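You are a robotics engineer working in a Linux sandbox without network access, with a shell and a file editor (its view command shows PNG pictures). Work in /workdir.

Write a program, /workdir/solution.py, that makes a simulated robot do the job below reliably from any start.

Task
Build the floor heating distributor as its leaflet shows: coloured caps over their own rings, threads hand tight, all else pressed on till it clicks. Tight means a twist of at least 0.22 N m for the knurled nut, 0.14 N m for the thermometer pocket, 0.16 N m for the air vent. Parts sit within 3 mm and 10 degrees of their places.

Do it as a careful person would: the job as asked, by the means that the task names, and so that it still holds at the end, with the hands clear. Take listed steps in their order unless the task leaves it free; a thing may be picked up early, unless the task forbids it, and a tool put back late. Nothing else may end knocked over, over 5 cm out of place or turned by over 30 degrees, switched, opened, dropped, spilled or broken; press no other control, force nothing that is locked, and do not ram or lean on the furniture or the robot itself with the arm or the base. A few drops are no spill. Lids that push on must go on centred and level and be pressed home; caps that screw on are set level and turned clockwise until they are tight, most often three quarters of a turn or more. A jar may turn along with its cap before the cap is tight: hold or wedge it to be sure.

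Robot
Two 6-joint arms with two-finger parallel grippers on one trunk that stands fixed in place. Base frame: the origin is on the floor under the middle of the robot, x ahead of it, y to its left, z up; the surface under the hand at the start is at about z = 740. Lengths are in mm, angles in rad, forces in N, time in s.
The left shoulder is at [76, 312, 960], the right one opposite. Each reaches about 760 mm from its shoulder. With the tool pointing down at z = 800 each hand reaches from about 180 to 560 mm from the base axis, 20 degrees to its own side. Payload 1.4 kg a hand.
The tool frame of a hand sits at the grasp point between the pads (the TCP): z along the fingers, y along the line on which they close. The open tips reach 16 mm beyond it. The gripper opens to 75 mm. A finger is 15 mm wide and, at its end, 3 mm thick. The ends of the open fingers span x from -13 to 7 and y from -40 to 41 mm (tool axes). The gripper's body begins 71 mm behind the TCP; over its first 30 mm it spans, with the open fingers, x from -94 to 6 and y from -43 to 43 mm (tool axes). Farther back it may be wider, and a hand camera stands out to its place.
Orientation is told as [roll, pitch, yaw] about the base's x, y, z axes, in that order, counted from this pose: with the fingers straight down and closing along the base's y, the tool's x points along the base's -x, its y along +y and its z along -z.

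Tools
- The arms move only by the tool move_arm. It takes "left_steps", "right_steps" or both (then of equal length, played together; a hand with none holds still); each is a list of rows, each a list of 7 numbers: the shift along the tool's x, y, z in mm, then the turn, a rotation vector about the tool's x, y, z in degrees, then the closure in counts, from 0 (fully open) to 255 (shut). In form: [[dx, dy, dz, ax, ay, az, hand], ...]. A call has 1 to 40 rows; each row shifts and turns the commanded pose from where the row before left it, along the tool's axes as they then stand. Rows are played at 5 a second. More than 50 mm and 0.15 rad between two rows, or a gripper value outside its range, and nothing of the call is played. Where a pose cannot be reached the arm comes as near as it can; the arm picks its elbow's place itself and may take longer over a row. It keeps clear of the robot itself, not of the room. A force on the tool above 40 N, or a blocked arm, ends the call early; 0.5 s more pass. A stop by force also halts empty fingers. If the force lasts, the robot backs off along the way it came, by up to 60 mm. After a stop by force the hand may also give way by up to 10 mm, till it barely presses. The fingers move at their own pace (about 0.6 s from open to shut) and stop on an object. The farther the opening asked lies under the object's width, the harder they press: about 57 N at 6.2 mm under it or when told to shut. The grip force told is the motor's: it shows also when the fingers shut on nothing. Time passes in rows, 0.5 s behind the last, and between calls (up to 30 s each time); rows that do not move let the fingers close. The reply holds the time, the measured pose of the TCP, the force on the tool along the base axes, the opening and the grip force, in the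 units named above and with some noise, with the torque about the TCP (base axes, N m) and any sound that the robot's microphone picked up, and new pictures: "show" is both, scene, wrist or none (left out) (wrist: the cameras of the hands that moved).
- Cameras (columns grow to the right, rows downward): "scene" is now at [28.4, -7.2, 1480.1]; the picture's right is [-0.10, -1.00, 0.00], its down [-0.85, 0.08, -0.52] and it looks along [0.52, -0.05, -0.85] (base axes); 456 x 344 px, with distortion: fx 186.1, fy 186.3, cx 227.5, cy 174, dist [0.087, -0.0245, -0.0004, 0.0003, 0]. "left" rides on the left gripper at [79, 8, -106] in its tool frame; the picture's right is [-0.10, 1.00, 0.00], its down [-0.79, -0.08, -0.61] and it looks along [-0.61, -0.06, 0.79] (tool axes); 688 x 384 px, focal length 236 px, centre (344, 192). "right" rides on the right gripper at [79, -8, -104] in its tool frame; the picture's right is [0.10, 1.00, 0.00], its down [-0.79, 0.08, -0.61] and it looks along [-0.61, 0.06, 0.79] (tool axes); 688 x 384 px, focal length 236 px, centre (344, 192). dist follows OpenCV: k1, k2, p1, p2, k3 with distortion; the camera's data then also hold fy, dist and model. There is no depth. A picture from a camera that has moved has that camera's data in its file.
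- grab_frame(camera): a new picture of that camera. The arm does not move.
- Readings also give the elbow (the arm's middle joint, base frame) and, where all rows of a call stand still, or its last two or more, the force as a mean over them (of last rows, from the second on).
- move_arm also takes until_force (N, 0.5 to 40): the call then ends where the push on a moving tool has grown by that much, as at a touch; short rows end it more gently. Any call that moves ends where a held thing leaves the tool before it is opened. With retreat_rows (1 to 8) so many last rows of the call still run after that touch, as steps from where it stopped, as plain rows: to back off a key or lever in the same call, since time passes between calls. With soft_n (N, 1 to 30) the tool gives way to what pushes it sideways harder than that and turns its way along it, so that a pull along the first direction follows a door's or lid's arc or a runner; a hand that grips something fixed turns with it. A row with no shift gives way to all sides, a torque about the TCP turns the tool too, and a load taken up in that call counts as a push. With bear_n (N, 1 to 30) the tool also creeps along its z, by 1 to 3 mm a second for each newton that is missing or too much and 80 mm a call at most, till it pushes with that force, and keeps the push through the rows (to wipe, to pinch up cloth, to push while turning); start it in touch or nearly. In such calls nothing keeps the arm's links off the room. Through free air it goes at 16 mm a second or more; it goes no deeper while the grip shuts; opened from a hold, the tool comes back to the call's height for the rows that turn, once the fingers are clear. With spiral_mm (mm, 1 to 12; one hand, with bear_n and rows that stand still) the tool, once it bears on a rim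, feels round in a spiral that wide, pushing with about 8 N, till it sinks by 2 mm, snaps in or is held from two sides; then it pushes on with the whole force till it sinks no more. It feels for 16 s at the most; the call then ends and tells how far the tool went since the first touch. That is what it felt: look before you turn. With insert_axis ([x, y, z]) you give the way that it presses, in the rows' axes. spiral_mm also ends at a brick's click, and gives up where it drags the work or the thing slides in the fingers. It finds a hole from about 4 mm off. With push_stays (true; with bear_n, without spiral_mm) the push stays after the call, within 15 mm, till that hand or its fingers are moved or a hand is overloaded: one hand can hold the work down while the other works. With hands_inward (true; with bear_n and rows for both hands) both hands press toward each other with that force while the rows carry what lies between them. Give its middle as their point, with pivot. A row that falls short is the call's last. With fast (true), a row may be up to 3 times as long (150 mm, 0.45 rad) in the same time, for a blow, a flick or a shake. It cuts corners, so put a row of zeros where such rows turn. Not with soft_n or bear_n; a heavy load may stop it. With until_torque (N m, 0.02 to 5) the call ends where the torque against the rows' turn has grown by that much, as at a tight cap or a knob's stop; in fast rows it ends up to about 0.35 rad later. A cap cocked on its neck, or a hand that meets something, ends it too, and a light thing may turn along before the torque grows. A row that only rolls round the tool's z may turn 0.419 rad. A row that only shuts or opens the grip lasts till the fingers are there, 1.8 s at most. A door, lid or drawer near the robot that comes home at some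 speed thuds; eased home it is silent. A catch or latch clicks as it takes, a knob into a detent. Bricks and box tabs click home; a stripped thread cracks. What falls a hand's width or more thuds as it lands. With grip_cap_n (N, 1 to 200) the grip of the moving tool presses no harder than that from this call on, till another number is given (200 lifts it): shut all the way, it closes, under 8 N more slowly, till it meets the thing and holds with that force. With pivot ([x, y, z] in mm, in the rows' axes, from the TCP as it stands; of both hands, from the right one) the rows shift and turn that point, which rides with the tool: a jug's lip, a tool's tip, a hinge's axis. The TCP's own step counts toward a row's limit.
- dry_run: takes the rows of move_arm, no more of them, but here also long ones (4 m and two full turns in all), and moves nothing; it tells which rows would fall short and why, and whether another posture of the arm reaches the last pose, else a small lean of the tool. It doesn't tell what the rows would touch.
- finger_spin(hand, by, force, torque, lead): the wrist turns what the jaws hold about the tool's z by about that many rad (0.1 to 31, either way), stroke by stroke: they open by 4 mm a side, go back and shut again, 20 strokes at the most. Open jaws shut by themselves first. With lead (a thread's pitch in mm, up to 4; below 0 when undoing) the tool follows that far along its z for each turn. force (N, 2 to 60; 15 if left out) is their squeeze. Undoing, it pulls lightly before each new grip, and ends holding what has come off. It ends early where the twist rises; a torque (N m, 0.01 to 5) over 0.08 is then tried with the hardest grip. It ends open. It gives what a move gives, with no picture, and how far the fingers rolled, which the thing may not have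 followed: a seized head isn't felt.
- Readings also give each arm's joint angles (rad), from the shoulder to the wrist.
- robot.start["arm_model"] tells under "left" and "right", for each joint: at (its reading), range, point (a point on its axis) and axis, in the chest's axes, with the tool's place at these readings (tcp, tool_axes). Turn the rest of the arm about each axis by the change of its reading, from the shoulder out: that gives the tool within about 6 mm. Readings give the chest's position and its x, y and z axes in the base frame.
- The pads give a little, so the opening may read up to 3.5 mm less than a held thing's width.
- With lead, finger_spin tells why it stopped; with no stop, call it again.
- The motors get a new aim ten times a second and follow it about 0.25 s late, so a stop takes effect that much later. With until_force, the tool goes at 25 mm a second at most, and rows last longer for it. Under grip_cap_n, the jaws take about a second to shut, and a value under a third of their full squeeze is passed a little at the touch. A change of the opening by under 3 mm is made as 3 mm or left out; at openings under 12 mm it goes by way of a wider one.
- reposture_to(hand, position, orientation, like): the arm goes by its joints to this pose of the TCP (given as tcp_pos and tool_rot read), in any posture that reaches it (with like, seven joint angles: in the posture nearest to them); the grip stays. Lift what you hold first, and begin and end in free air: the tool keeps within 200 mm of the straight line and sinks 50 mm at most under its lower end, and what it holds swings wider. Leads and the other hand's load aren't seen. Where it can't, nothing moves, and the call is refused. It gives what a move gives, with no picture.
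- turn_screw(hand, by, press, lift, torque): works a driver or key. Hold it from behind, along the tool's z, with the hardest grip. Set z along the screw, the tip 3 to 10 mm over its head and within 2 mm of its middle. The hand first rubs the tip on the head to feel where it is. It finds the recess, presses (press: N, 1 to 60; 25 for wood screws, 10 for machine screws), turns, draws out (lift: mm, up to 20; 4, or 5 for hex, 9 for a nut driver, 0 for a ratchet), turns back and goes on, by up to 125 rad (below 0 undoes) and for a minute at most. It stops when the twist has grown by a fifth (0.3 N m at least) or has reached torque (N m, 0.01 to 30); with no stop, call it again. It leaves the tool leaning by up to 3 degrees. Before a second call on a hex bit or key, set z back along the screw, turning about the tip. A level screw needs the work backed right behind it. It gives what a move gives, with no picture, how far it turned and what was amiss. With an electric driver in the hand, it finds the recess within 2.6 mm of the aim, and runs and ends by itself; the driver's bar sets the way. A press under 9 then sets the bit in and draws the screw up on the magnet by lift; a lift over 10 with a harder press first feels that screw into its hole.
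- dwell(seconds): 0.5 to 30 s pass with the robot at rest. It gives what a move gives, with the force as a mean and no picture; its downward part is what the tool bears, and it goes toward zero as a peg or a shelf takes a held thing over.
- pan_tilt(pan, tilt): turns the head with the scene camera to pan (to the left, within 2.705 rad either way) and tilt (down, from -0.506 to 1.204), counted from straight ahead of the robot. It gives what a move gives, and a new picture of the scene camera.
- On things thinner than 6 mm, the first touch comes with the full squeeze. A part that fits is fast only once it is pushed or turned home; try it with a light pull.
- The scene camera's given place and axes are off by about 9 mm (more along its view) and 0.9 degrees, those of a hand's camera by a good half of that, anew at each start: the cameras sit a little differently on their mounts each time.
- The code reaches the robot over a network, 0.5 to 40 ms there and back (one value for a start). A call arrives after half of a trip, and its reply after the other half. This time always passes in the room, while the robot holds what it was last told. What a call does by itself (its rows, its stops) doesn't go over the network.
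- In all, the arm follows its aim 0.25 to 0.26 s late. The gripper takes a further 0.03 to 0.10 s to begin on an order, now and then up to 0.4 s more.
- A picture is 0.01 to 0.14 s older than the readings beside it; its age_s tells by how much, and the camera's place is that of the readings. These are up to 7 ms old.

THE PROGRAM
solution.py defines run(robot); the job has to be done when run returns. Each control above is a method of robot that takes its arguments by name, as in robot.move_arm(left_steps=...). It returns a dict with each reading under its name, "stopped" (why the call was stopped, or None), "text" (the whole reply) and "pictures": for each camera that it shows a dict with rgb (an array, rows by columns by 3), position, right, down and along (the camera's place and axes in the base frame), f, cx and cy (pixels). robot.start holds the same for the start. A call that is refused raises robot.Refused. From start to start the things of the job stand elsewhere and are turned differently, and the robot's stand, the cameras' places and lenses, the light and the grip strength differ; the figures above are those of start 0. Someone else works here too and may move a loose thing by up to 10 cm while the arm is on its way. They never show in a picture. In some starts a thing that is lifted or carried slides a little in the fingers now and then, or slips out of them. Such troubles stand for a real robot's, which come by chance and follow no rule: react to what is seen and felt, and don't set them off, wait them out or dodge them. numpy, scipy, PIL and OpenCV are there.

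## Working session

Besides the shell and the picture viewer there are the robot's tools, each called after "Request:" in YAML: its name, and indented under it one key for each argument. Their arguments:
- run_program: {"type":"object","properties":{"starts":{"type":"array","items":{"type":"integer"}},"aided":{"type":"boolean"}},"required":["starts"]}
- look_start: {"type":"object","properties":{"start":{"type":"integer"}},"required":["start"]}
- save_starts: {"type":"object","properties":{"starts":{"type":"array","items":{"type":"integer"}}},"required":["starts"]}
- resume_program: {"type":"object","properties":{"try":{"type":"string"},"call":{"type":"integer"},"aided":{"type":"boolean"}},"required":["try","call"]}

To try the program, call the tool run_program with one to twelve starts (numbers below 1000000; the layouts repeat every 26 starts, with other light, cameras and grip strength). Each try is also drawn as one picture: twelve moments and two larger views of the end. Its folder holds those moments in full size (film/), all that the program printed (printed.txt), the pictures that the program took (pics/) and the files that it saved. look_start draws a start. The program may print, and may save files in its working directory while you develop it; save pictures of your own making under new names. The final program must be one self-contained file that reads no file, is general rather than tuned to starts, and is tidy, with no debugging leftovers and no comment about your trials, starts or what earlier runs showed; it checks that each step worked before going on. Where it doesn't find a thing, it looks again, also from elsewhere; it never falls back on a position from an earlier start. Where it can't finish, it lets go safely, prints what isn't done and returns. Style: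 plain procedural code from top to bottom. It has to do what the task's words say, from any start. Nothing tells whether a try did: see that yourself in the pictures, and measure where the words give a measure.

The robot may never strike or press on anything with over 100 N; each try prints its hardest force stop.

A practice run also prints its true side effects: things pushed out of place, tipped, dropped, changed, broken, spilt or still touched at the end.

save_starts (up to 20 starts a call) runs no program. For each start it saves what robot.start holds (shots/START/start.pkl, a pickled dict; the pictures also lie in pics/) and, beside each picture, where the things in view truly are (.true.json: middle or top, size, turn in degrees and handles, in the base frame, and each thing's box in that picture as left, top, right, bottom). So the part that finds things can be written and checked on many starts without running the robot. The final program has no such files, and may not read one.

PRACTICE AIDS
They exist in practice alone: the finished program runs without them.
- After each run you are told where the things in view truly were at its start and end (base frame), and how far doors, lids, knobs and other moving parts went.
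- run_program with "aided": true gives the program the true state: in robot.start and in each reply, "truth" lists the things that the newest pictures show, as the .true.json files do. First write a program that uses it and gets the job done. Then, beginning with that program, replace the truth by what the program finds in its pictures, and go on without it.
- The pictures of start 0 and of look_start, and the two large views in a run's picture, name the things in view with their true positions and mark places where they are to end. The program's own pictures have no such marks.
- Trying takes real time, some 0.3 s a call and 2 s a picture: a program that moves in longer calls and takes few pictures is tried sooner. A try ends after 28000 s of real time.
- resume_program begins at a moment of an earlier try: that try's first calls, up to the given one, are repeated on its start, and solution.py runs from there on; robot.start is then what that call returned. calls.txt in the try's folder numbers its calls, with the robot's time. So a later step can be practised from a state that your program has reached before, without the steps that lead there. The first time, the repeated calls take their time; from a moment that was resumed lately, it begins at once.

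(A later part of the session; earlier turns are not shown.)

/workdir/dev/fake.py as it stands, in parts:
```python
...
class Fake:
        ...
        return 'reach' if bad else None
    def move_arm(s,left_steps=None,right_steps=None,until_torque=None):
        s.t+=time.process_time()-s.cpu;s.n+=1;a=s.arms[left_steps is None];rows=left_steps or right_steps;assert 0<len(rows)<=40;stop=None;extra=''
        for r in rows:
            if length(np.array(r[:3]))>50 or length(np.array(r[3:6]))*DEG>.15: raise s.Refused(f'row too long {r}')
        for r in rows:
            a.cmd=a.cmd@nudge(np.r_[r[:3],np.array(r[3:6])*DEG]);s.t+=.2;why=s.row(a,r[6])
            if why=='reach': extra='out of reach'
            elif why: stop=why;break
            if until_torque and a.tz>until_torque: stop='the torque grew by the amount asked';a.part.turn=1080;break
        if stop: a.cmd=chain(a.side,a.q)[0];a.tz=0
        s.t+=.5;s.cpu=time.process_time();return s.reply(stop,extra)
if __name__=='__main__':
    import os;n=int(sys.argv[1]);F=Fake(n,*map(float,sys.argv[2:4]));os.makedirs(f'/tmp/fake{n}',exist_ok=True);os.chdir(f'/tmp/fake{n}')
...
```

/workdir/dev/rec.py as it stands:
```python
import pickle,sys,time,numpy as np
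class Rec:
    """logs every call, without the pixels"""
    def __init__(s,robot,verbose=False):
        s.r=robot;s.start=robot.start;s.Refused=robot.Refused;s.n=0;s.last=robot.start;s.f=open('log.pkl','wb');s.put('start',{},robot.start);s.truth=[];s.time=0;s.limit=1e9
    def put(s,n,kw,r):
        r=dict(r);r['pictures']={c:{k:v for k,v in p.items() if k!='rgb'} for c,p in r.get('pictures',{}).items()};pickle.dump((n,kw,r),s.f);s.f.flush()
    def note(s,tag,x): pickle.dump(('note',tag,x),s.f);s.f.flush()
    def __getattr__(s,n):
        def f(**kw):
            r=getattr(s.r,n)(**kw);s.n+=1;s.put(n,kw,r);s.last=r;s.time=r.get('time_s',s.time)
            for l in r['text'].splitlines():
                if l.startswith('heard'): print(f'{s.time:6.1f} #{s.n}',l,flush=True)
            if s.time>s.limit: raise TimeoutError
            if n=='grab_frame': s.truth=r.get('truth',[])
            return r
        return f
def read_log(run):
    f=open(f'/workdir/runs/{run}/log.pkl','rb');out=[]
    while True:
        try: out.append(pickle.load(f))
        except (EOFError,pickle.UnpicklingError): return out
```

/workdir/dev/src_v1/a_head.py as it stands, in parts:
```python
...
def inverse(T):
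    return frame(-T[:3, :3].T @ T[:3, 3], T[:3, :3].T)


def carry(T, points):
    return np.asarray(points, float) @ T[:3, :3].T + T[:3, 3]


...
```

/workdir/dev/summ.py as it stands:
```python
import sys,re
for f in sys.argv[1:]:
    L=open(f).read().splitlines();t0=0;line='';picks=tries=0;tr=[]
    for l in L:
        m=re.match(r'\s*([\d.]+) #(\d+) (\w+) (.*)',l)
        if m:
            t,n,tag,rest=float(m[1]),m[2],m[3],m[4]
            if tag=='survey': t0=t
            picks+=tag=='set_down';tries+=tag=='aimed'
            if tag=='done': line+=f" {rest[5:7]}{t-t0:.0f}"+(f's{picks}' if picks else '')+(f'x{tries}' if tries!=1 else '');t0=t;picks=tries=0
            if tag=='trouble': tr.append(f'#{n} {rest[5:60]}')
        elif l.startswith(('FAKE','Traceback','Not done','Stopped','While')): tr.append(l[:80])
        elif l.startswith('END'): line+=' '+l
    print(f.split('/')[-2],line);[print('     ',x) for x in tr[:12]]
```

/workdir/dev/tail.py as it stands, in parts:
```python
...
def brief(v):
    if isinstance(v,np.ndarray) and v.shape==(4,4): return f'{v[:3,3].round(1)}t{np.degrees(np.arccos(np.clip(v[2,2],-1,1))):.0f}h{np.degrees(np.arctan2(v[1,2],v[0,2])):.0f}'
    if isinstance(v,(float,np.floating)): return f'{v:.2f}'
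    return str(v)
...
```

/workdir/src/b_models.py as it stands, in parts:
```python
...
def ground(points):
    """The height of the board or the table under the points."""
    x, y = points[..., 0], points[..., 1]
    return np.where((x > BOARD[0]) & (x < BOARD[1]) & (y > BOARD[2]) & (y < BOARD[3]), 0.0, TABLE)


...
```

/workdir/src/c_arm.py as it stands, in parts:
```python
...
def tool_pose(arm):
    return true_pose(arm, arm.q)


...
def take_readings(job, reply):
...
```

```bash
cd /workdir && python3 dev/summ.py runs/018_start*/out.txt; grep -h "heard" runs/018_start*/out.txt | sed 's/.*heard/heard/' | sort | uniq -c
```

```text
018_start0  ve256s1 END 625.4 real 1890 cpu 51
      #72 the fingers are held up
      #237 the part does not go in
      #242 stopped in row 2 (right hand): the force on the tool pa
      #247 stopped in row 2 (right hand): the force on the tool pa
      #252 stopped in row 2 (right hand): the force on the tool pa
      #257 stopped in row 2 (right hand): the force on the tool pa
      #262 stopped in row 2 (right hand): the force on the tool pa
      #267 stopped in row 2 (right hand): the force on the tool pa
      #286 the part is not seen clearly
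      #296 the part is not seen clearly
      #306 the part is not seen clearly
      #316 the part is not seen clearly
018_start1  in57 in34 nu158 re40x2 END 360.3 real 1533 cpu 37
018_start12  ve295 ti197s2x11 END 620.7 real 2103 cpu 78
      #242 the part does not go in
      #261 stopped in row 1 (right hand): the force on the tool pa
      Traceback (most recent call last):
018_start14  po232s1 di67x5 ha194s3x4 END 561.0 real 1941 cpu 58
      #204 stopped in row 12 (right hand): the held thing left the
      #232 the part is not where it was
      #247 the fingers are held up
018_start18  ve173 ti74x3 ha125s4 END 440.2 real 1530 cpu 46
      #191 the fingers are held up
018_start19  po245s1 di41 ha128s2x6 END 484.4 real 1775 cpu 50
      #202 the fingers are held up
018_start2  po181 di50x3 ha89s1 END 388.0 real 1578 cpu 43
      #170 stopped in row 1 (left hand): the force on the tool pas
018_start3  po238s1 di79s1 ha82s2 END 468.9 real 1829 cpu 51
018_start4  in56 in34 nu180x4 re30 END 371.6 real 1488 cpu 39
018_start5  in60 in37 nu195s1 re35 END 398.6 real 1552 cpu 45
018_start7  ve165 ti39x2 ha159s2 END 434.6 real 1421 cpu 42
      #159 stopped in row 5 (left hand): the held thing left the t
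      #193 the fingers are held up
018_start9  in72 in44 nu169 re41 END 398.4 real 1569 cpu 42
     17 heard: snap
      1 heard: thud
```

```bash
cd /workdir && grep -v "^    \|turned total" runs/018_start2/out.txt | cut -c1-200
```

```text
layout 2
  34.1 #25 survey arm=left agreed=10 fits=[0.48, 0.48, 0.54, 0.54, 0.51, 0.51, 0.51, 0.46, 0.44, 0.49, 0.46]
  64.0 #48 survey arm=right agreed=10 fits=[0.44, 0.43, 0.44, 0.45, 0.49, 0.51, 0.45, 0.39, 0.39, 0.44, 0.44]
  64.0 #48 grasp kind=pocket arm=left cost=0.67 awkward=0.37 makeshift=False tool=[-210.8  359.5   14.6]t153h-50 width=24.00 pose=[-184.8  328.5   -3.7]t75h130
  97.2 #50 see_again kind=pocket own=0.70 mark=0.70 was=[-184.8  328.5   -3.7]t75h130 pose=[-185.2  327.8   -3.5]t77h129 sunk=0.21 TRUE-EST=[0.1 0.4 0.7] t76 y40.0
 101.8 #54 close_on miss=[ 0.07  0.1   0.36  0.   -0.   -0.  ]
 104.4 #57 see_hold kind=pocket mark=0.83 loose=0.84 slid=False pose=[-186.2  327.9   36.1]t77h130 d=[-1.07 -0.14 -1.17] a=1.0 TRUE-EST=[ 0.4  0.4 -0.8] t76 y40.0
 104.4 #57 deliver seat=0.14 place=inf
 104.4 #57 put_in kind=pocket arm=left tool=[ -7.  156.1  74.1]t131h-9
 111.7 #59 see_hold kind=pocket mark=0.82 loose=0.82 slid=False pose=[ -2.2 154.5  66.5]t0h-108 d=[ 0.03 -0.    0.02] a=0.6 TRUE-EST=[0.2 0.5 0.5] t1 y-99.0
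 114.6 #62 aimed along=-1 across=0 mouth=[  0.  155.   55.4] foot=[ -1.54 155.28  56.55]
 116.1 #63 feel height=49.40 foot=[-0.43  0.74 50.74] force=[-0.8 -0.5  0.6]
 117.4 #64 feel height=43.40 foot=[-0.12  0.95 43.87] force=[-1.5 -0.9 -0.9]
 118.8 #65 feel height=37.40 foot=[-0.33  0.92 38.28] force=[ 0.4 -0.7 -0.2]
 120.1 #66 feel height=31.40 foot=[ 0.09  0.86 32.38] force=[-1.3  1.   3.7]
 121.0 #67 feel height=29.90 foot=[-0.01  0.77 31.98] force=[-2.9  0.   5.2]
 123.4 #70 check_seat kind=pocket mark=0.88 off=[-0.12  0.1   5.17  0.    0.    0.37] TRUE-EST=[0.  0.  5.6] t0 y-100.0
 123.4 #70 stroke arm=left start=55.00 end=-65.00 tool=[ -7.9 155.   75. ]t144h0 gain=0.73
 125.4 #72 check_seat kind=pocket mark=1.13 off=[ 0.42  0.05  4.89  0.   -0.    0.36] TRUE-EST=[0.  0.  5.6] t0 y-100.0
 130.2 #76 close_on miss=[ 0.99  0.38 -0.21  0.    0.   -0.  ]
 241.3 #98 tight twists=[0.29 0.56] turned=0.36
 244.9 #102 check_seat kind=pocket mark=1.14 off=[-0.3   0.05  0.6   0.    0.    0.35] TRUE-EST=[-1.   0.   0.6] t0 y-100.0
 244.9 #102 done kind=pocket
 244.9 #102 grasp kind=dial arm=left cost=0.36 awkward=0.01 makeshift=False tool=[-233.2  309.9   39.3]t157h46 width=41.40 pose=[-229.7  313.7   -8.8]t1h44
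 249.5 #104 see_again kind=dial own=0.57 mark=0.57 was=[-229.7  313.7   -8.8]t1h44 pose=[-229.6  314.3   -9.4]t1h5 sunk=-0.56 TRUE-EST=[ 0.2 -0.3  0.4] t0 y84.0
 253.8 #108 close_on miss=[ 0.08 -0.06  0.55 -0.    0.   -0.  ]
 256.4 #111 see_hold kind=dial mark=0.52 loose=0.50 slid=False pose=[-231.5  314.6   29.6]t1h38 d=[-0.52 -0.11  0.16] a=0.8 TRUE-EST=[ 0.1 -0.9  0.4] t0 y84.0
 256.4 #111 deliver seat=0.47 place=inf
 256.4 #111 put_in kind=dial arm=left tool=[ -6.  155.9  85.9]t156h-9
 260.5 #113 see_hold kind=dial mark=0.48 loose=0.50 slid=False pose=[ -1.4 156.2  82.1]t1h-171 d=[ 0.14  0.06 -0.22] a=1.5 TRUE-EST=[-1.1 -0.1  0.9] t1 y27.0
 260.5 #113 axis_of kind=pocket mark=1.14 pose=[  0.  155.   27.8]t0h-1 TRUE-EST=[-1.1  0.   0.2] t0 y-100.0
 263.5 #116 aimed along=-1 across=0 mouth=[  0.09 154.99  69.4 ] foot=[ -1.44 155.27  71.42]
 265.2 #117 feel height=63.40 foot=[-0.45  0.19 68.2 ] force=[-3.6  1.   5.1]
 267.2 #120 see_hold kind=dial mark=0.46 loose=0.46 slid=False pose=[ -1.2 155.7  78.9]t1h-77 d=[ 0.06  0.18 -0.07] a=0.5 TRUE-EST=[-0.8 -0.4  0.2] t1 y27.0
 267.2 #120 axis_of kind=pocket mark=1.11 pose=[  0.  155.   27.8]t0h7 TRUE-EST=[-1.   0.   0.2] t0 y-100.0
 270.2 #123 aimed along=-1 across=0 mouth=[  0.07 154.96  69.4 ] foot=[ -2.07 155.5   70.91]
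 271.8 #124 feel height=63.40 foot=[-1.03  0.32 67.88] force=[ 2.8 -1.3  8.1]
 273.8 #127 see_hold kind=dial mark=0.48 loose=0.51 slid=False pose=[  0.2 155.7  79.6]t0h-72 d=[-0.06 -0.08  0.05] a=0.1 TRUE-EST=[-1.2  0.4  0.4] t1 y27.0
 273.8 #127 axis_of kind=pocket mark=1.12 pose=[  0.  155.   27.8]t0h41 TRUE-EST=[-1.   0.   0.2] t0 y-100.0
 276.8 #130 aimed along=0.80 across=0 mouth=[  0.05 154.98  69.4 ] foot=[  0.3  154.96  72.72]
 278.5 #131 feel height=63.40 foot=[ 0.63 -0.13 63.81] force=[-0.4 -0.3 -0.2]
 279.8 #132 feel height=57.40 foot=[ 0.65 -0.16 57.93] force=[ 2.9 -1.4  2.8]
 281.2 #133 feel height=51.40 foot=[ 0.4  -0.31 55.24] force=[-1.8  0.6  5.9]
 285.6 #135 wriggle was=[  0.4  154.69  55.24] foot=[ -0.21 154.29  46.4 ]
 286.9 #136 push force=5 read=[0.4 0.3 8.6] moved=[-0.71  0.01  0.53] lag=[ 0.11  0.93 -0.27  2.28  0.38 -0.06] stop=None clicked=False
 288.2 #137 push force=10 read=[ 2.4 -0.2 15.3] moved=[-1.82 -0.45 -1.28] lag=[ 0.03  1.21  0.22  3.85  0.37 -0.07] stop=None clicked=False
 289.6 #138 push force=15 read=[-2.1  1.  10.7] moved=[-3.13 -0.27 -8.24] lag=[-0.06  0.98  0.52  5.83  0.15 -0.18] stop=None clicked=False
 290.9 #139 heard: snap
 290.9 #139 push force=19 read=[ 2.1 -0.7 13.7] moved=[ -3.55   0.35 -11.46] lag=[ 0.01  1.06  0.74  7.43  0.21 -0.14] stop=None clicked=True
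 295.0 #143 check_seat kind=dial mark=0.65 off=[ 0.31 -0.02  0.1   0.    0.02 -0.  ] TRUE-EST=[-1.   0.   1.6] t1 y27.0
 295.0 #143 done kind=dial
 295.0 #143 grasp kind=handle arm=right cost=2.75 awkward=0.39 makeshift=False tool=[-186.6 -142.2   11.9]t174h24 width=59.40 pose=[-197.3 -146.9    0. ]t90h24
 306.6 #146 see_again kind=handle own=0.74 mark=0.74 was=[-197.3 -146.9    0. ]t90h24 pose=[-197.5 -146.6    0. ]t89h24 sunk=0.02
 310.9 #150 close_on miss=[-0.32 -0.12 -0.37 -0.   -0.   -0.  ]
 314.0 #153 see_hold kind=handle mark=0.79 loose=0.87 slid=True pose=[-196.2 -146.5   32.8]t89h22 d=[-2.16  0.65  4.53] a=1.3
 314.0 #153 deliver seat=inf place=2.20
 314.0 #153 set_down kind=handle pose=[-311.1   46.4   -0.2]t90h75
 318.4 #155 see_hold kind=handle mark=0.82 loose=0.85 slid=False pose=[-309.7   48.1   26.9]t90h77 d=[-0.14  0.21 -0.09] a=2.2 TRUE-EST=[-1.  -2.7  3.1] t91 y166.0
 324.6 #161 see_again kind=handle own=0.57 mark=0.57 was=[-310.6   47.1   -0.2]t90h75 pose=[-309.4   43.1   -0.4]t90h74 sunk=-0.25 TRUE-EST=[ 0.  -0.7  0.4] t90 y164.0
 324.6 #161 grasp kind=handle arm=left cost=1.19 awkward=0.20 makeshift=False tool=[-303.5   63.6    9.5]t138h-106 width=59.40 pose=[-309.4   43.1   -0.2]t90h74
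 336.4 #164 see_again kind=handle own=0.79 mark=0.79 was=[-309.4   43.1   -0.2]t90h74 pose=[-310.8   42.9    0.1]t90h74 sunk=0.28
 341.7 #169 close_on miss=[ 2.6   2.31 -2.44 -0.01  0.01 -0.  ]
handle: stopped in row 1 (left hand): the force on the tool passed its limit at 43 N (the readings are from after the stop); the commanded pose is now the measured one.
 342.4 #170 trouble text=stopped in row 1 (left hand): the force on the tool passed its limit at 43 N (the readings are from after the stop); the commanded pose is now the measured one
 344.8 #172 grasp kind=handle arm=left cost=1.71 awkward=0.22 makeshift=False tool=[-305.5   61.3   10.7]t150h-106 width=59.40 pose=[-310.8   42.9   -0.2]t90h74
 347.6 #173 travel arm=left goal=[-305.5   61.3   50.7]t150h-106 miss=[-1.49 -0.89  3.78  0.   -0.    0.  ] rows=4 legs=1
 347.6 #174 see_again kind=handle own=0.84 mark=0.84 was=[-310.8   42.9   -0.2]t90h74 pose=[-308.9   41.2    0.1]t90h74 sunk=0.25 TRUE-EST=[0.7 0.2 0. ] t90 y165.0
 351.7 #178 close_on miss=[-0.49 -0.34  0.59  0.01 -0.01  0.  ]
 354.9 #181 see_hold kind=handle mark=0.81 loose=0.79 slid=False pose=[-309.    41.    38.4]t90h74 d=[ 0.27 -0.83  0.43] a=0.7 TRUE-EST=[0.7 0.4 0.5] t90 y164.0
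 354.9 #181 deliver seat=0.89 place=2.43
 354.9 #181 put_in kind=handle arm=left tool=[-10.5 218.6  78.7]t120h1
 361.2 #183 see_hold kind=handle mark=0.77 loose=0.78 slid=False pose=[ -1.1 215.4  81.5]t0h-166 d=[ 0.1   0.31 -0.24] a=0.3 TRUE-EST=[-1.8  0.6  0.5] t0 y92.0
 364.2 #186 aimed along=-1 across=0 mouth=[  0.  218.   69.2] foot=[ -1.11 218.41  71.11]
 365.9 #187 feel height=63.20 foot=[ 0.76 -0.2  64.62] force=[-1.9  0.   1.4]
 367.2 #188 feel height=58.40 foot=[ 1.04 -0.12 60.93] force=[0.  0.1 1.9]
 368.9 #189 push force=5 read=[ 2.3 -0.3  5. ] moved=[-0.65 -0.76 -2.1 ] lag=[-0.21  0.25  0.26  6.65 -0.66 -0.1 ] stop=None clicked=False
 370.7 #190 push force=10 read=[6.1 0.  8.3] moved=[-3.09 -1.03 -5.69] lag=[-0.22  0.61  0.49 12.55 -0.76 -0.15] stop=None clicked=False
 372.4 #191 push force=15 read=[ 8.4 -0.3 12.7] moved=[-6.61 -0.82 -9.6 ] lag=[-0.12  1.12  0.75 17.89 -0.61 -0.03] stop=None clicked=False
 373.7 #192 push force=19 read=[ 4.7 -0.5 17.7] moved=[ -6.67  -1.22 -10.36] lag=[-0.07  1.34  0.94 18.02 -0.98  0.06] stop=None clicked=False
 375.0 #193 push force=23 read=[-0.6  0.1 21.7] moved=[ -6.74  -2.17 -12.42] lag=[-0.12  1.31  1.14 17.74 -1.52  0.22] stop=None clicked=False
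 376.3 #194 push force=27 read=[-0.9 -0.5 20.9] moved=[ -7.38  -3.15 -13.69] lag=[-0.17  1.48  1.04 17.74 -2.03  0.26] stop=None clicked=False
 377.6 #195 push force=31 read=[ 0.   1.2 21.8] moved=[ -7.92  -4.24 -16.27] lag=[-0.09  1.39  0.76 18.38 -2.1   0.41] stop=None clicked=False
 379.0 #196 heard: snap
 379.0 #196 push force=35 read=[-1.4  1.3 21.8] moved=[ -7.85  -4.44 -17.05] lag=[-0.05  1.54  0.81 18.3  -2.62  0.58] stop=None clicked=True
 383.7 #200 check_seat kind=handle mark=0.83 off=[-0.28  0.    0.48  0.    0.01  0.01] TRUE-EST=[-1.   0.   0.6] t0 y90.0
 383.7 #200 done kind=handle
END 388.0 real 1578 cpu 43
```

```bash
cd /workdir && grep -v "^    \|turned total\|axis_of" runs/018_start0/out.txt | cut -c1-190 | awk 'NR<=16 || NR>16' | head -120
```

```text
layout 0
  34.5 #25 survey arm=left agreed=10 fits=[0.52, 0.52, 0.5, 0.56, 0.47, 0.5, 0.5, 0.47, 0.46, 0.47, 0.49]
  64.7 #48 survey arm=right agreed=10 fits=[0.43, 0.44, 0.47, 0.47, 0.4, 0.42, 0.42, 0.34, 0.39, 0.38, 0.38]
  64.7 #48 grasp kind=vent arm=right cost=1.44 awkward=0.01 makeshift=False tool=[-138.1 -311.    24.2]t163h41 width=31.60 pose=[-107.5 -284.4   15.3]t89h-139
  98.8 #50 see_again kind=vent own=0.71 mark=0.71 was=[-107.5 -284.4   15.3]t89h-139 pose=[-108.5 -283.9   15.6]t89h-139 sunk=0.32 TRUE-EST=[ 0.3 -0.3 -0.1] t90 y41.0
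 103.1 #54 close_on miss=[-0.12 -0.04 -1.38 -0.    0.   -0.  ]
 105.8 #57 see_hold kind=vent mark=0.64 loose=0.65 slid=False pose=[-111.5 -283.    50.1]t89h-138 d=[-0.1   0.37 -0.08] a=0.6 TRUE-EST=[ 0.2 -0.1 -0.5] t90 y61.0
 105.8 #57 deliver seat=inf place=1.37
 105.8 #57 set_down kind=vent pose=[-264.5 -313.9    6.7]t90h75
 113.1 #59 see_hold kind=vent mark=0.69 loose=0.69 slid=False pose=[-263.6 -312.3   30.5]t89h76 d=[ 0.41 -0.02  0.44] a=0.5 TRUE-EST=[ 0.4 -0.6 -1. ] t90 y-13.0
 119.5 #65 see_again kind=vent own=0.70 mark=0.70 was=[-264.  -313.8    6.7]t90h75 pose=[-268.7 -312.4    6.4]t89h74 sunk=-0.35 TRUE-EST=[-0.1  0.6  0.2] t90 y164.0
 119.5 #65 grasp kind=vent arm=right cost=0.26 awkward=0.04 makeshift=False tool=[-257.4 -271.8   14.6]t139h-106 width=31.60 pose=[-268.7 -312.4    6.7]t89h74
 127.1 #67 see_again kind=vent own=0.65 mark=0.65 was=[-268.7 -312.4    6.7]t89h74 pose=[-268.7 -311.7    6.6]t89h74 sunk=-0.12 TRUE-EST=[-0.2 -0.1 -0.4] t90 y164.0
 132.4 #72 close_on miss=[ 6.43 -0.73 -5.16  0.    0.04  0.01]
vent: the fingers are held up.
 132.4 #72 trouble text=the fingers are held up
 134.9 #74 grasp kind=vent arm=right cost=0.61 awkward=0.02 makeshift=False tool=[-257.8 -272.7   16. ]t151h-105 width=31.60 pose=[-268.7 -311.7    6.7]t89h74
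 136.6 #76 see_again kind=vent own=0.59 mark=0.59 was=[-268.7 -311.7    6.7]t89h74 pose=[-268.4 -311.3    7.2]t89h75 sunk=0.51 TRUE-EST=[-0.4 -0.5 -0.8] t90 y164.0
 141.0 #80 close_on miss=[-0.46 -0.47 -0.28  0.   -0.   -0.  ]
 144.2 #83 see_hold kind=vent mark=0.56 loose=0.57 slid=False pose=[-268.2 -311.7   45.3]t90h75 d=[ 0.72 -0.3   0.61] a=0.9 TRUE-EST=[ 0.4 -0.1 -0.4] t90 y165.0
 144.2 #83 deliver seat=0.10 place=inf
 144.2 #83 put_in kind=vent arm=right tool=[  -8.5 -155.5   90.8]t119h5
 151.0 #84 travel arm=right goal=[  -8.5 -155.5  108.4]t119h5 miss=[ 5.48 -0.31 -1.27 -0.    0.02 -0.  ] rows=28 legs=1
 151.0 #85 see_hold kind=vent mark=0.61 loose=0.61 slid=False pose=[  -5.  -154.1   63.5]t1h-10 d=[-0.15  0.   -0.4 ] a=0.6 TRUE-EST=[ 0.5  0.2 -0.5] t1 y172.0
 154.1 #88 aimed along=-1 across=0 mouth=[   0.  -155.    55.4] foot=[  -1.66 -155.56   57.88]
 155.9 #89 feel height=49.40 foot=[-0.74  0.73 49.68] force=[-4.2 -1.1  2.2]
 156.8 #90 feel height=47.80 foot=[-0.64  0.53 49.18] force=[-8.5 -1.5  4. ]
 159.5 #93 check_seat kind=vent mark=0.74 off=[ 0.04 -0.1   4.62 -0.   -0.    0.06] TRUE-EST=[0.  0.  4.7] t0 y172.0
 159.5 #93 stroke arm=right start=60.00 end=-35.00 tool=[  -8.9 -155.    84.1]t108h0 gain=0.40
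 162.1 #95 check_seat kind=vent mark=0.66 off=[-0.38  0.01  4.39 -0.    0.02  0.18] TRUE-EST=[0.  0.  4.7] t0 y172.0
 167.8 #99 close_on miss=[ 0.04  0.21 -0.62  0.    0.    0.  ]
 269.8 #128 tight twists=[ 0.06 -0.    0.06  0.06  0.03 -0.01  0.05] turned=9.58
 286.4 #138 tight twists=[0.09 0.12 0.07 0.07 0.1  0.08 0.09] turned=9.64
 304.4 #148 tight twists=[0.11 0.15 0.1  0.11 0.18 0.21 0.17] turned=8.97
 316.5 #153 tight twists=[0.22 0.76] turned=0.80
 320.3 #157 check_seat kind=vent mark=0.64 off=[-0.9  -0.15  0.19 -0.    0.   -0.05] TRUE-EST=[-1.   0.  -0.3] t0 y172.0
 320.3 #157 done kind=vent
 320.3 #157 grasp kind=tip arm=right cost=1.02 awkward=0.18 makeshift=False tool=[-167.2  -80.6   17.8]t132h19 width=16.60 pose=[-158.1  -77.4    0. ]t0h152
 324.6 #159 see_again kind=tip own=0.68 mark=0.68 was=[-158.1  -77.4    0. ]t0h152 pose=[-157.4  -76.7   -0.1]t0h-143 sunk=-0.08 TRUE-EST=[-0.6 -0.3  0.1] t0 y174.0
 329.0 #163 close_on miss=[ 0.28 -0.18 -0.47 -0.01  0.01 -0.  ]
 331.7 #166 see_hold kind=tip mark=0.45 loose=0.61 slid=True pose=[-163.   -80.3   38.4]t15h27 d=[ 2.4  -0.56 -2.92] a=15.2 TRUE-EST=[ 3.2  1.3 -0.1] t0 y174.0
 331.7 #166 deliver seat=0.93 place=inf
 331.7 #166 put_in kind=tip arm=right tool=[  -8.6 -155.5  116.7]t117h6
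 335.9 #168 see_hold kind=tip mark=0.68 loose=0.71 slid=False pose=[  -0.2 -155.2  124. ]t1h2 d=[ 0.02 -0.51 -0.54] a=0.6 TRUE-EST=[3.1 1.2 1. ] t15 y158.0
 339.0 #171 aimed along=-1 across=0 mouth=[  -0.7  -155.08  111.3 ] foot=[  -2.08 -155.08  112.99]
 340.5 #172 feel height=105.30 foot=[  1.61   1.46 111.4 ] force=[-2.  -0.8  2.6]
 342.6 #175 see_hold kind=tip mark=0.64 loose=0.64 slid=False pose=[  -1.2 -154.2  117.6]t0h17 d=[0.05 0.01 0.13] a=0.1 TRUE-EST=[3.2 0.2 1.4] t15 y157.0
 345.7 #178 aimed along=-1 across=0 mouth=[  -0.34 -154.84  111.3 ] foot=[  -1.41 -154.33  114.21]
 347.4 #179 feel height=105.30 foot=[  0.85   0.59 110.73] force=[-0.6  0.1  2.2]
 349.5 #182 see_hold kind=tip mark=0.65 loose=0.66 slid=False pose=[  -0.8 -153.8  118.9]t1h8 d=[-0.    0.13 -0.01] a=0.1 TRUE-EST=[2.7 0.8 1.1] t15 y157.0
 352.5 #185 aimed along=0.80 across=0 mouth=[  -0.2  -154.89  111.3 ] foot=[   0.42 -154.12  113.04]
 354.3 #186 feel height=105.30 foot=[  3.98   1.01 110.59] force=[-0.1  0.2  2.6]
 356.4 #189 see_hold kind=tip mark=0.69 loose=0.71 slid=False pose=[  -0.6 -153.2  122.2]t0h113 d=[ 0.02 -0.18 -0.05] a=0.2 TRUE-EST=[3.6 1.1 0.8] t15 y157.0
 359.4 #192 aimed along=-2.60 across=0 mouth=[   0.01 -154.86  111.3 ] foot=[  -2.57 -155.38  114.85]
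 361.1 #193 feel height=105.30 foot=[  0.06  -0.36 110.49] force=[-1.8 -0.3  4.2]
 363.2 #196 see_hold kind=tip mark=0.67 loose=0.66 slid=False pose=[  -0.3 -152.6  120. ]t0h4 d=[0.02 0.08 0.03] a=0.1 TRUE-EST=[3.2 0.6 1. ] t15 y157.0
 366.3 #199 aimed along=-1 across=1.20 mouth=[  -0.1  -154.93  111.3 ] foot=[  -1.6  -153.67  114.91]
 368.0 #200 feel height=105.30 foot=[  1.43   1.24 110.43] force=[-2.5 -0.2  2.6]
 370.1 #203 see_hold kind=tip mark=0.69 loose=0.68 slid=False pose=[  -1.6 -152.9  120.4]t0h30 d=[ 0.03 -0.06  0.03] a=0.1 TRUE-EST=[3.5 0.9 0.6] t15 y157.0
 373.1 #206 aimed along=-1 across=-1.20 mouth=[  -0.12 -155.04  111.3 ] foot=[  -1.07 -156.24  113.94]
 374.9 #207 feel height=105.30 foot=[  1.27  -0.74 110.32] force=[-2.6  0.5  2.1]
 377.0 #210 see_hold kind=tip mark=0.69 loose=0.68 slid=False pose=[  -1.1 -155.2  119.4]t0h22 d=[ 0.03 -0.07  0.03] a=0.1 TRUE-EST=[3.  1.2 0.6] t15 y157.0
 380.0 #213 aimed along=2.40 across=0 mouth=[  -0.14 -154.84  111.3 ] foot=[   1.3  -154.16  112.37]
 381.6 #214 feel height=105.30 foot=[  5.16   1.26 109.34] force=[0.3 0.4 2.2]
 383.6 #217 see_hold kind=tip mark=0.69 loose=0.71 slid=False pose=[  -0.1 -152.7  121.3]t0h11 d=[ 0.    0.06 -0.05] a=0.1 TRUE-EST=[3.1 0.7 0.7] t15 y157.0
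 386.7 #220 aimed along=-4.20 across=0 mouth=[  -0.19 -154.92  111.3 ] foot=[  -4.4  -154.92  114.57]
 388.4 #221 feel height=105.30 foot=[ -2.74   0.47 110.47] force=[-2.3 -0.6  2.8]
 390.5 #224 see_hold kind=tip mark=0.69 loose=0.70 slid=False pose=[  -1.1 -152.4  120.9]t0h21 d=[-0.   -0.09  0.02] a=0.0 TRUE-EST=[3.1 0.4 1.1] t15 y157.0
 393.6 #227 aimed along=0.80 across=1.20 mouth=[  -0.23 -154.96  111.3 ] foot=[  -0.74 -153.71  113.66]
 395.3 #228 feel height=105.30 foot=[  4.11   1.74 108.73] force=[-1.9  0.2  2.3]
 397.4 #231 see_hold kind=tip mark=0.71 loose=0.72 slid=False pose=[  -0.4 -150.7  121.7]t0h-3 d=[ 0.02  0.07 -0.01] a=0.0 TRUE-EST=[3.4 0.7 0.3] t15 y157.0
 400.4 #234 aimed along=0.80 across=-1.20 mouth=[  -0.14 -155.05  111.3 ] foot=[   1.34 -155.4   113.4 ]
 402.2 #235 feel height=105.30 foot=[  3.75  -0.56 110.93] force=[-0.6  0.1  3.4]
tip: the part does not go in.
 404.3 #237 trouble text=the part does not go in
 405.8 #238 deliver seat=inf place=inf
 405.8 #238 set_down kind=tip pose=[-157.4  -76.7    0. ]t0h-143
 410.7 #240 see_hold kind=tip mark=0.52 loose=0.52 slid=False pose=[-160.1  -75.8   24. ]t1h-138 d=[0.14 0.14 0.48] a=0.9 TRUE-EST=[3.3 1.9 1. ] t15 y172.0
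tip: stopped in row 2 (right hand): the force on the tool passed its limit at 43 N (the readings are from after the stop); the commanded pose is now the measured one.
 413.1 #242 trouble text=stopped in row 2 (right hand): the force on the tool passed its limit at 43 N (the readings are from after the stop); the commanded pose is now the measured one
 414.6 #243 deliver seat=inf place=inf
 414.6 #243 set_down kind=tip pose=[-157.4  -76.7    0. ]t0h-143
 416.0 #245 see_hold kind=tip mark=0.48 loose=0.52 slid=False pose=[-158.9  -76.7   22.9]t0h44 d=[-0.21 -0.1  -0.24] a=1.0 TRUE-EST=[3.8 1.7 1.1] t15 y172.0
tip: stopped in row 2 (right hand): the force on the tool passed its limit at 53 N (the readings are from after the stop); the commanded pose is now the measured one.
 418.3 #247 trouble text=stopped in row 2 (right hand): the force on the tool passed its limit at 53 N (the readings are from after the stop); the commanded pose is now the measured one
 419.8 #248 deliver seat=inf place=inf
 419.8 #248 set_down kind=tip pose=[-157.4  -76.7    0. ]t0h-143
 422.0 #250 see_hold kind=tip mark=0.54 loose=0.52 slid=False pose=[-158.8  -77.2   23.6]t1h-150 d=[0.11 0.07 0.15] a=0.8 TRUE-EST=[2.9 2.3 1.4] t16 y171.0
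tip: stopped in row 2 (right hand): the force on the tool passed its limit at 48 N (the readings are from after the stop); the commanded pose is now the measured one.
 424.4 #252 trouble text=stopped in row 2 (right hand): the force on the tool passed its limit at 48 N (the readings are from after the stop); the commanded pose is now the measured one
 425.9 #253 deliver seat=inf place=inf
 425.9 #253 set_down kind=tip pose=[-157.4  -76.7    0. ]t0h-143
 427.3 #255 see_hold kind=tip mark=0.56 loose=0.54 slid=False pose=[-159.3  -77.7   25.3]t1h-172 d=[-0.1   0.04 -0.1 ] a=0.2 TRUE-EST=[3.4 1.7 0.7] t15 y171.0
tip: stopped in row 2 (right hand): the force on the tool passed its limit at 50 N (the readings are from after the stop); the commanded pose is now the measured one.
 429.6 #257 trouble text=stopped in row 2 (right hand): the force on the tool passed its limit at 50 N (the readings are from after the stop); the commanded pose is now the measured one
 431.1 #258 deliver seat=inf place=inf
 431.1 #258 set_down kind=tip pose=[-157.4  -76.7    0. ]t0h-143
 432.6 #260 see_hold kind=tip mark=0.54 loose=0.57 slid=False pose=[-159.2  -76.4   23.2]t1h-153 d=[0.13 0.03 0.11] a=0.2 TRUE-EST=[3.3 1.4 0.8] t15 y172.0
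tip: stopped in row 2 (right hand): the force on the tool passed its limit at 47 N (the readings are from after the stop); the commanded pose is now the measured one.
 434.9 #262 trouble text=stopped in row 2 (right hand): the force on the tool passed its limit at 47 N (the readings are from after the stop); the commanded pose is now the measured one
 436.4 #263 deliver seat=inf place=inf
 436.4 #263 set_down kind=tip pose=[-157.4  -76.7    0. ]t0h-143
 437.8 #265 see_hold kind=tip mark=0.50 loose=0.54 slid=False pose=[-158.4  -77.1   23.1]t1h-147 d=[ 0.   -0.08  0.01] a=0.0 TRUE-EST=[3.5 2.1 0.9] t15 y171.0
tip: stopped in row 2 (right hand): the force on the tool passed its limit at 42 N (the readings are from after the stop); the commanded pose is now the measured one.
 440.2 #267 trouble text=stopped in row 2 (right hand): the force on the tool passed its limit at 42 N (the readings are from after the stop); the commanded pose is now the measured one
 441.8 #268 deliver seat=inf place=inf
 441.8 #268 set_down kind=tip pose=[-157.4  -76.7    0. ]t0h-143
 443.2 #270 see_hold kind=tip mark=0.48 loose=0.56 slid=True pose=[-155.6  -74.9   24.3]t12h16 d=[-3.23  1.02  3.95] a=12.5 TRUE-EST=[-1.  -0.5 -0.2] t15 y171.0
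 443.2 #270 deliver seat=inf place=2.84
 443.2 #270 set_down kind=tip pose=[-308.  -122.    -0.8]t90h90
 450.7 #272 see_hold kind=tip mark=0.51 loose=0.53 slid=False pose=[-308.3 -122.    23.8]t89h90 d=[0.13 0.02 0.2 ] a=0.4 TRUE-EST=[0.3 0.  1.2] t63 y-141.0
 456.8 #278 see_again kind=tip own=0.86 mark=0.86 was=[-307.8 -122.8   -0.8]t90h90 pose=[-303.2 -121.    -0.7]t90h89 sunk=0.02 TRUE-EST=[ 1.   1.  -0.3] t90 y-1.0
 456.8 #278 grasp kind=tip arm=right cost=1.26 awkward=0.25 makeshift=False tool=[-302.8 -103.7    9.2]t141h-91 width=16.60 pose=[-303.2 -121.    -0.8]t90h89
 459.2 #280 see_again kind=tip own=0.62 mark=0.86 was=[-303.2 -121.    -0.8]t90h89 pose=[-302.6 -106.1   -0.7]t90h-91 sunk=0 TRUE-EST=[ 0.8  2.1 -0.3] t90 y-1.0
 459.2 #280 grasp kind=tip arm=right cost=1.52 awkward=0.24 makeshift=False tool=[-303.1 -123.9    8.9]t138h89 width=16.60 pose=[-302.6 -106.1   -0.7]t90h-91
 467.2 #282 see_again kind=tip own=0.52 mark=0.74 was=[-302.6 -106.1   -0.7]t90h-91 pose=[-302.5 -119.9   -0.7]t90h89 sunk=0 TRUE-EST=[ 0.4 -0.1 -0.3] t90 y-1.0
 467.2 #282 grasp kind=tip arm=right cost=1.56 awkward=0.24 makeshift=False tool=[-302.3 -102.6    9.2]t141h-91 width=16.60 pose=[-302.5 -119.9   -0.7]t90h89
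 475.1 #284 see_again kind=tip own=0.66 mark=0.87 was=[-302.5 -119.9   -0.7]t90h89 pose=[-301.8 -105.5   -0.7]t90h-91 sunk=0 TRUE-EST=[ 0.   1.5 -0.3] t90 y-1.0
 475.1 #284 grasp kind=tip arm=right cost=1.52 awkward=0.24 makeshift=False tool=[-302.3 -123.3    8.8]t138h89 width=16.60 pose=[-301.8 -105.5   -0.7]t90h-91
 483.1 #286 see_again kind=tip own=0.52 mark=0.64 was=[-301.8 -105.5   -0.7]t90h-91 pose=[-302.7 -112.4   -8.9]t0h-177 sunk=0 TRUE-EST=[ 0.7  0.4 -0.1] t90 y-1.0
```

```bash
cd /workdir/dev && cat > calls.py <<'E'
from lib import *
def replay(run):
    """yields (n,name,kw,reply,notes) and the arms as of the 'found' note"""
    L=read_log(run);arms=next(x[2]['arms'] for x in L if x[0]=='note' and x[1]=='found');return L,[Record(**a) for a in arms]
if __name__=='__main__':
    run=sys.argv[1];a,b=map(int,sys.argv[2:4]);L,arms=replay(run);n=-1;job=Record(arms=arms,clicked=False)
    for x in L:
        if x[0]=='note': continue
        n+=1
        if a<=n<=b and x[0]=='move_arm':
            take_readings(job,x[2]);arm=arms['right_steps' in x[1]];rows=x[1][arm.name+'_steps']
            print(n,arm.name[0],len(rows),'rows',np.sum(rows,0)[:6].round(1),'tool',brief(tool_pose(arm)),'F',arm.force,'T',arm.torque,'w',arm.width,'q',arm.q,x[2]['stopped'] or '',[l for l in x[2]['text'].splitlines() if ':' not in l[:22] or l.startswith(('note','heard'))][:2])
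E
python3 calls.py 018_start0 66 80; for s in 14 18 19 7; do echo == $s; grep -B4 "the fingers are held up\.$" ../runs/018_start$s/out.txt | cut -c1-200; done
```

```text
66 r 34 rows [ -31.5  -78.5   -9.9   18.7    1.2 -179.5] tool [-257.8 -272.5   55.9]t139h-106 F [-0.7  0.1  1. ] T [ 0.   -0.01  0.01] w 45.0 q [ 0.25  1.    1.38  1.18  2.2  -0.96]  ["right joints allow a turn about the tool's z of: [3.142, -1.047]"]
68 r 1 rows [-6.1  1.4  6.1  0.  -0.5 -0. ] tool [-259.5 -271.7   46.6]t139h-106 F [-2.4 -0.9  0.5] T [-0.02  0.03  0.03] w 45.0 q [ 0.25  1.01  1.4   1.15  2.19 -0.96]  ["right joints allow a turn about the tool's z of: [3.142, -1.047]"]
69 r 4 rows [-12.   -0.4  13.4  -0.    0.   -0. ] tool [-260.3 -272.5   28.3]t139h-106 F [-1.6 -0.4  0.5] T [-0.01  0.01 -0.02] w 45.0 q [ 0.25  1.05  1.4   1.11  2.19 -0.96]  ["right joints allow a turn about the tool's z of: [3.142, -1.047]"]
70 r 3 rows [-6.7 -0.8  6.2 -0.  -0.  -0. ] tool [-259.7 -271.5   21.4]t139h-106 F [-3.  -0.2  5.1] T [ 0.3  -0.29  0.08] w 44.9 q [ 0.25  1.07  1.39  1.1   2.19 -0.96]  ["right joints allow a turn about the tool's z of: [3.142, -1.047]"]
71 r 2 rows [-4.4 -0.5  4.6 -0.   0.  -0. ] tool [-258.9 -273.4   22.1]t138h-106 F [-4.3  1.  11.5] T [ 0.86 -0.59  0.32] w 44.9 q [ 0.25  1.09  1.37  1.12  2.21 -0.95]  ["right joints allow a turn about the tool's z of: [3.142, -1.047]"]
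72 r 2 rows [-4.1  0.2  2.8 -0.  -0.  -0. ] tool [-258.7 -273.    22.2]t137h-106 F [-3.6  0.9 14.8] T [ 1.2  -0.81  0.28] w 44.9 q [ 0.26  1.09  1.36  1.12  2.22 -0.94]  ["right joints allow a turn about the tool's z of: [3.142, -1.047]"]
73 r 2 rows [0. 0. 0. 0. 0. 0.] tool [-258.2 -273.2   22.1]t137h-105 F [-3.8  0.8 14.6] T [ 1.2  -0.81  0.29] w 44.9 q [ 0.26  1.09  1.36  1.12  2.22 -0.94]  ["right joints allow a turn about the tool's z of: [3.142, -1.047]"]
74 r 5 rows [ 26.6   1.  -29.8  -0.   -0.    0. ] tool [-258.1 -269.3   47. ]t139h-106 F [ 3.   0.9 -1.8] T [-0.06 -0.02  0.03] w 45.0 q [ 0.26  1.01  1.39  1.16  2.19 -0.96]  ["right joints allow a turn about the tool's z of: [3.142, -1.047]"]
75 r 6 rows [  8.    0.2  -2.5   0.4 -11.9   0.3] tool [-259.  -273.8   53.8]t151h-106 F [ 2.9  0.8 -1.3] T [-0.02 -0.01  0.  ] w 45.0 q [ 0.2   0.85  1.54  1.    2.04 -1.09]  ["right joints allow a turn about the tool's z of: [3.316, -0.873]"]
77 r 1 rows [-3.6  0.3  6.2  0.1  0.3 -0.2] tool [-260.2 -273.5   47. ]t151h-105 F [ 3.3  1.1 -1.6] T [0.   0.04 0.  ] w 45.0 q [ 0.2   0.85  1.56  0.97  2.04 -1.09]  ["right joints allow a turn about the tool's z of: [3.316, -0.873]"]
78 r 4 rows [-9.  -0.1 15.6 -0.   0.  -0. ] tool [-258.9 -272.9   29.5]t151h-105 F [ 0.7 -0.1  0.2] T [ 0.    0.06 -0.04] w 45.0 q [ 0.2   0.9   1.56  0.93  2.04 -1.09]  ["right joints allow a turn about the tool's z of: [3.316, -0.873]"]
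79 r 3 rows [-4.2 -0.   7.9 -0.   0.  -0. ] tool [-258.5 -273.6   19.8]t151h-105 F [-0.9 -0.6  1.1] T [-0.01  0.02 -0.04] w 45.0 q [ 0.2   0.92  1.56  0.91  2.03 -1.09]  ["right joints allow a turn about the tool's z of: [3.316, -0.873]"]
80 r 2 rows [-2.3  0.3  3.9 -0.   0.  -0. ] tool [-258.5 -273.    15.6]t151h-105 F [-0.2 -0.5  1.2] T [ 0.    0.02 -0.02] w 45.0 q [ 0.2   0.93  1.56  0.9   2.04 -1.09]  ["right joints allow a turn about the tool's z of: [3.316, -0.873]"]
== 14
 451.5 #240 search place=[-305.65   97.25   10.  ] views=3 missing=[]
 451.5 #240 grasp kind=handle arm=left cost=1.87 awkward=0.65 makeshift=False tool=[-246.5  112.6   10.7]t150h-124 width=59.40 pose=[-257.6   97.    -0.2]t90h54
 460.8 #242 see_again kind=handle own=0.66 mark=0.66 was=[-257.6   97.    -0.2]t90h54 pose=[-258.2   97.6   -0.1]t90h54 sunk=0.10
 466.0 #247 close_on miss=[ 3.76 -0.14 -4.   -0.    0.03 -0.02]
handle: the fingers are held up.
== 18
 367.5 #183 see_again kind=handle own=0.67 mark=0.67 was=[-311.   154.4   -0.2]t90h-75 pose=[-312.   155.6   -0.4]t90h-75 sunk=-0.17 TRUE-EST=[-0.2 -3.1  0.3] t90 y16.0
 367.5 #183 grasp kind=handle arm=left cost=0.85 awkward=0.26 makeshift=False tool=[-306.5  135.1    9.5]t138h105 width=59.40 pose=[-312.   155.6   -0.2]t90h-75
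 380.7 #186 see_again kind=handle own=0.79 mark=0.79 was=[-312.   155.6   -0.2]t90h-75 pose=[-312.8  152.8    0.2]t90h-74 sunk=0.43 TRUE-EST=[ 0.5 -0.3 -0.1] t90 y16.0
 385.9 #191 close_on miss=[ 5.75 -0.92 -3.88  0.    0.02  0.  ]
handle: the fingers are held up.
== 19
 384.1 #194 see_again kind=handle own=0.66 mark=0.66 was=[-316.4  213.2   -0.2]t90h45 pose=[-317.9  214.9   -0.1]t90h45 sunk=0.12
 384.1 #194 grasp kind=handle arm=left cost=1.35 awkward=0.19 makeshift=False tool=[-302.9  229.9    9.4]t138h-135 width=59.40 pose=[-317.9  214.9   -0.2]t90h45
 396.1 #197 see_again kind=handle own=0.76 mark=0.76 was=[-317.9  214.9   -0.2]t90h45 pose=[-316.7  216.4   -0.2]t91h45 sunk=-0.02
 401.6 #202 close_on miss=[ 4.22  0.34 -3.65 -0.    0.01 -0.02]
handle: the fingers are held up.
== 7
 369.9 #185 see_again kind=handle own=0.43 mark=0.43 was=[-314.7   41.7   -0.2]t90h45 pose=[-314.4   40.8   -0.3]t90h44 sunk=-0.14 TRUE-EST=[-0.3 -0.1  0.3] t90 y134.0
 369.9 #185 grasp kind=handle arm=left cost=0.95 awkward=0.19 makeshift=False tool=[-299.    55.5    9.4]t138h-136 width=59.40 pose=[-314.4   40.8   -0.2]t90h44
 381.6 #188 see_again kind=handle own=0.75 mark=0.75 was=[-314.4   40.8   -0.2]t90h44 pose=[-314.9   40.8   -0.4]t91h44 sunk=-0.17 TRUE-EST=[ 0.3 -0.1  0.5] t90 y134.0
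 387.2 #193 close_on miss=[ 5.63 -1.48 -4.97 -0.    0.03 -0.01]
handle: the fingers are held up.
```

```bash
cd /workdir/dev && cat > t32.py <<'E'
from calls import *
for run,ns in (('018_start0',(71,72)),('018_start14',(246,247)),('018_start18',(190,191)),('018_start19',(201,202)),('018_start7',(192,193)),('018_start2',(168,169,170)),('018_start12',(260,261))):
    L,arms=replay(run);n=-1;job=Record(arms=arms,clicked=False)
    for x in L:
        if x[0]=='note': continue
        n+=1
        if n in ns and x[0]=='move_arm':
            take_readings(job,x[2]);arm=arms['right_steps' in x[1]];T=tool_pose(arm);F,M=arm.force,arm.torque*1000
            r=np.array([-M[1]/F[2],M[0]/F[2],0]);low=np.r_[T[:2,3]+r[:2],ground(T[:3,3]+r)]
            print(run[4:],n,arm.name[0],brief(T),'xz%.2f'%T[2,0],'F',F,'M',arm.torque,'r',r[:2].round(),'at',low.round(),'in tool',carry(inverse(T),low).round(),'w',arm.width,'q',arm.q)
E
python3 t32.py; ls ../runs/018_start18/ ../runs/018_start18/film
```

```text
start0 71 r [-258.9 -273.4   22.1]t138h-106 xz0.67 F [-4.3  1.  11.5] M [ 0.86 -0.59  0.32] r [51. 75.] at [-208. -199.   -9.] in tool [-84. -29. -35.] w 44.9 q [ 0.25  1.09  1.37  1.12  2.21 -0.95]
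start0 72 r [-258.7 -273.    22.2]t137h-106 xz0.68 F [-3.6  0.9 14.8] M [ 1.2  -0.81  0.28] r [55. 81.] at [-204. -192.   -9.] in tool [-89. -30. -41.] w 44.9 q [ 0.26  1.09  1.36  1.12  2.22 -0.94]
start14 246 l [-248.   113.    14.4]t149h-125 xz0.52 F [-1.2  1.4  8.9] M [ 0.48  0.07 -0.17] r [-8. 54.] at [-256.  167.   -9.] in tool [-46.  38.  -1.] w 74.5 q [0.26 0.91 1.62 0.77 1.06 1.16]
start14 247 l [-247.5  112.7   14.2]t148h-125 xz0.53 F [ 1.4  2.1 12.8] M [ 0.74  0.16 -0.25] r [-12.  58.] at [-260.  171.   -9.] in tool [-46.  43.  -1.] w 74.5 q [0.26 0.91 1.61 0.78 1.06 1.16]
start18 190 l [-307.1  132.2   15.6]t137h106 xz0.68 F [0.4 0.8 9.8] M [-0.98 -0.31  0.05] r [  32. -100.] at [-275.   32.   -9.] in tool [-93.   3. -54.] w 74.8 q [ 0.74  0.92  1.82  1.02  1.95 -0.42]
start18 191 l [-308.2  133.2   15.3]t136h106 xz0.69 F [ 1.2 -1.9 19.3] M [-1.9  -0.48  0.12] r [ 25. -98.] at [-283.   35.   -9.] in tool [-90.  -3. -52.] w 74.8 q [ 0.74  0.92  1.82  1.02  1.95 -0.42]
start19 201 l [-302.3  232.    13.6]t137h-136 xz0.68 F [ 0.   0.  12.5] M [ 1.05 -0.78 -0.3 ] r [62. 84.] at [-240.  316.   -9.] in tool [-92.  15. -53.] w 74.9 q [0.21 1.01 1.6  1.01 0.97 0.9 ]
start19 202 l [-302.8  232.    13.3]t137h-136 xz0.68 F [ 2.4  0.3 16.6] M [ 1.51 -1.06 -0.51] r [64. 91.] at [-239.  323.   -9.] in tool [-96.  19. -58.] w 74.9 q [0.21 1.01 1.59 1.01 0.97 0.9 ]
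start7 192 l [-299.8   55.1   14.2]t137h-136 xz0.69 F [-1.5  1.4 11.4] M [ 0.91 -0.78  0.01] r [68. 80.] at [-231.  135.   -9.] in tool [-92.   9. -55.] w 72.9 q [0.5  1.09 1.38 0.93 0.83 1.21]
start7 193 l [-299.3   55.1   14.6]t136h-136 xz0.70 F [-0.4  1.1 17.2] M [ 1.3  -1.2  -0.09] r [70. 76.] at [-230.  131.   -9.] in tool [-90.   5. -55.] w 72.9 q [0.49 1.1  1.37 0.95 0.82 1.2 ]
start2 168 l [-302.5   63.1   11.7]t138h-107 xz0.67 F [-5.2  6.6 27.6] M [ 2.76 -1.44  0.78] r [ 52. 100.] at [-250.  163.   -9.] in tool [-96. -22. -59.] w 74.8 q [0.26 0.66 2.38 0.09 0.83 1.52]
start2 169 l [-304.1   63.4    9.5]t137h-107 xz0.68 F [-6.8  9.9 33.7] M [ 3.35 -1.9   1.15] r [56. 99.] at [-248.  163.   -9.] in tool [-94. -26. -62.] w 74.8 q [0.26 0.67 2.38 0.09 0.83 1.52]
start2 170 l [-303.7   63.7   16.1]t136h-108 xz0.69 F [-5.3  5.2 16.4] M [ 1.49 -1.09  0.87] r [66. 91.] at [-237.  155.   -9.] in tool [-93. -39. -56.] w 68.2 q [0.25 0.66 2.37 0.12 0.81 1.51]
start12 260 r [-251.7 -239.1   11.1]t149h119 xz0.51 F [ 2.4 -0.4  9.6] M [-0.97 -0.66  0.01] r [  69. -101.] at [-183. -340.   -9.] in tool [-115.   10.  -45.] w 29.8 q [-0.03  0.85  1.76  0.76  1.1   0.95]
start12 261 r [-251.1 -237.5   13.3]t149h118 xz0.52 F [ 1.2 -0.5  3.5] M [-0.43 -0.29 -0.09] r [  83. -123.] at [-168. -360.   -9.] in tool [-138.   11.  -58.] w 15.6 q [-0.03  0.85  1.76  0.76  1.09  0.95]
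../runs/018_start18/:
calls.txt
film
film.png
log.pkl
out.txt
pics
printed.txt
solution.py

../runs/018_start18/film:
00_0s.png
01_18s.png
02_43s.png
03_65s.png
04_113s.png
05_144s.png
06_177s.png
07_224s.png
08_263s.png
09_309s.png
10_396s.png
11_440s.png
```

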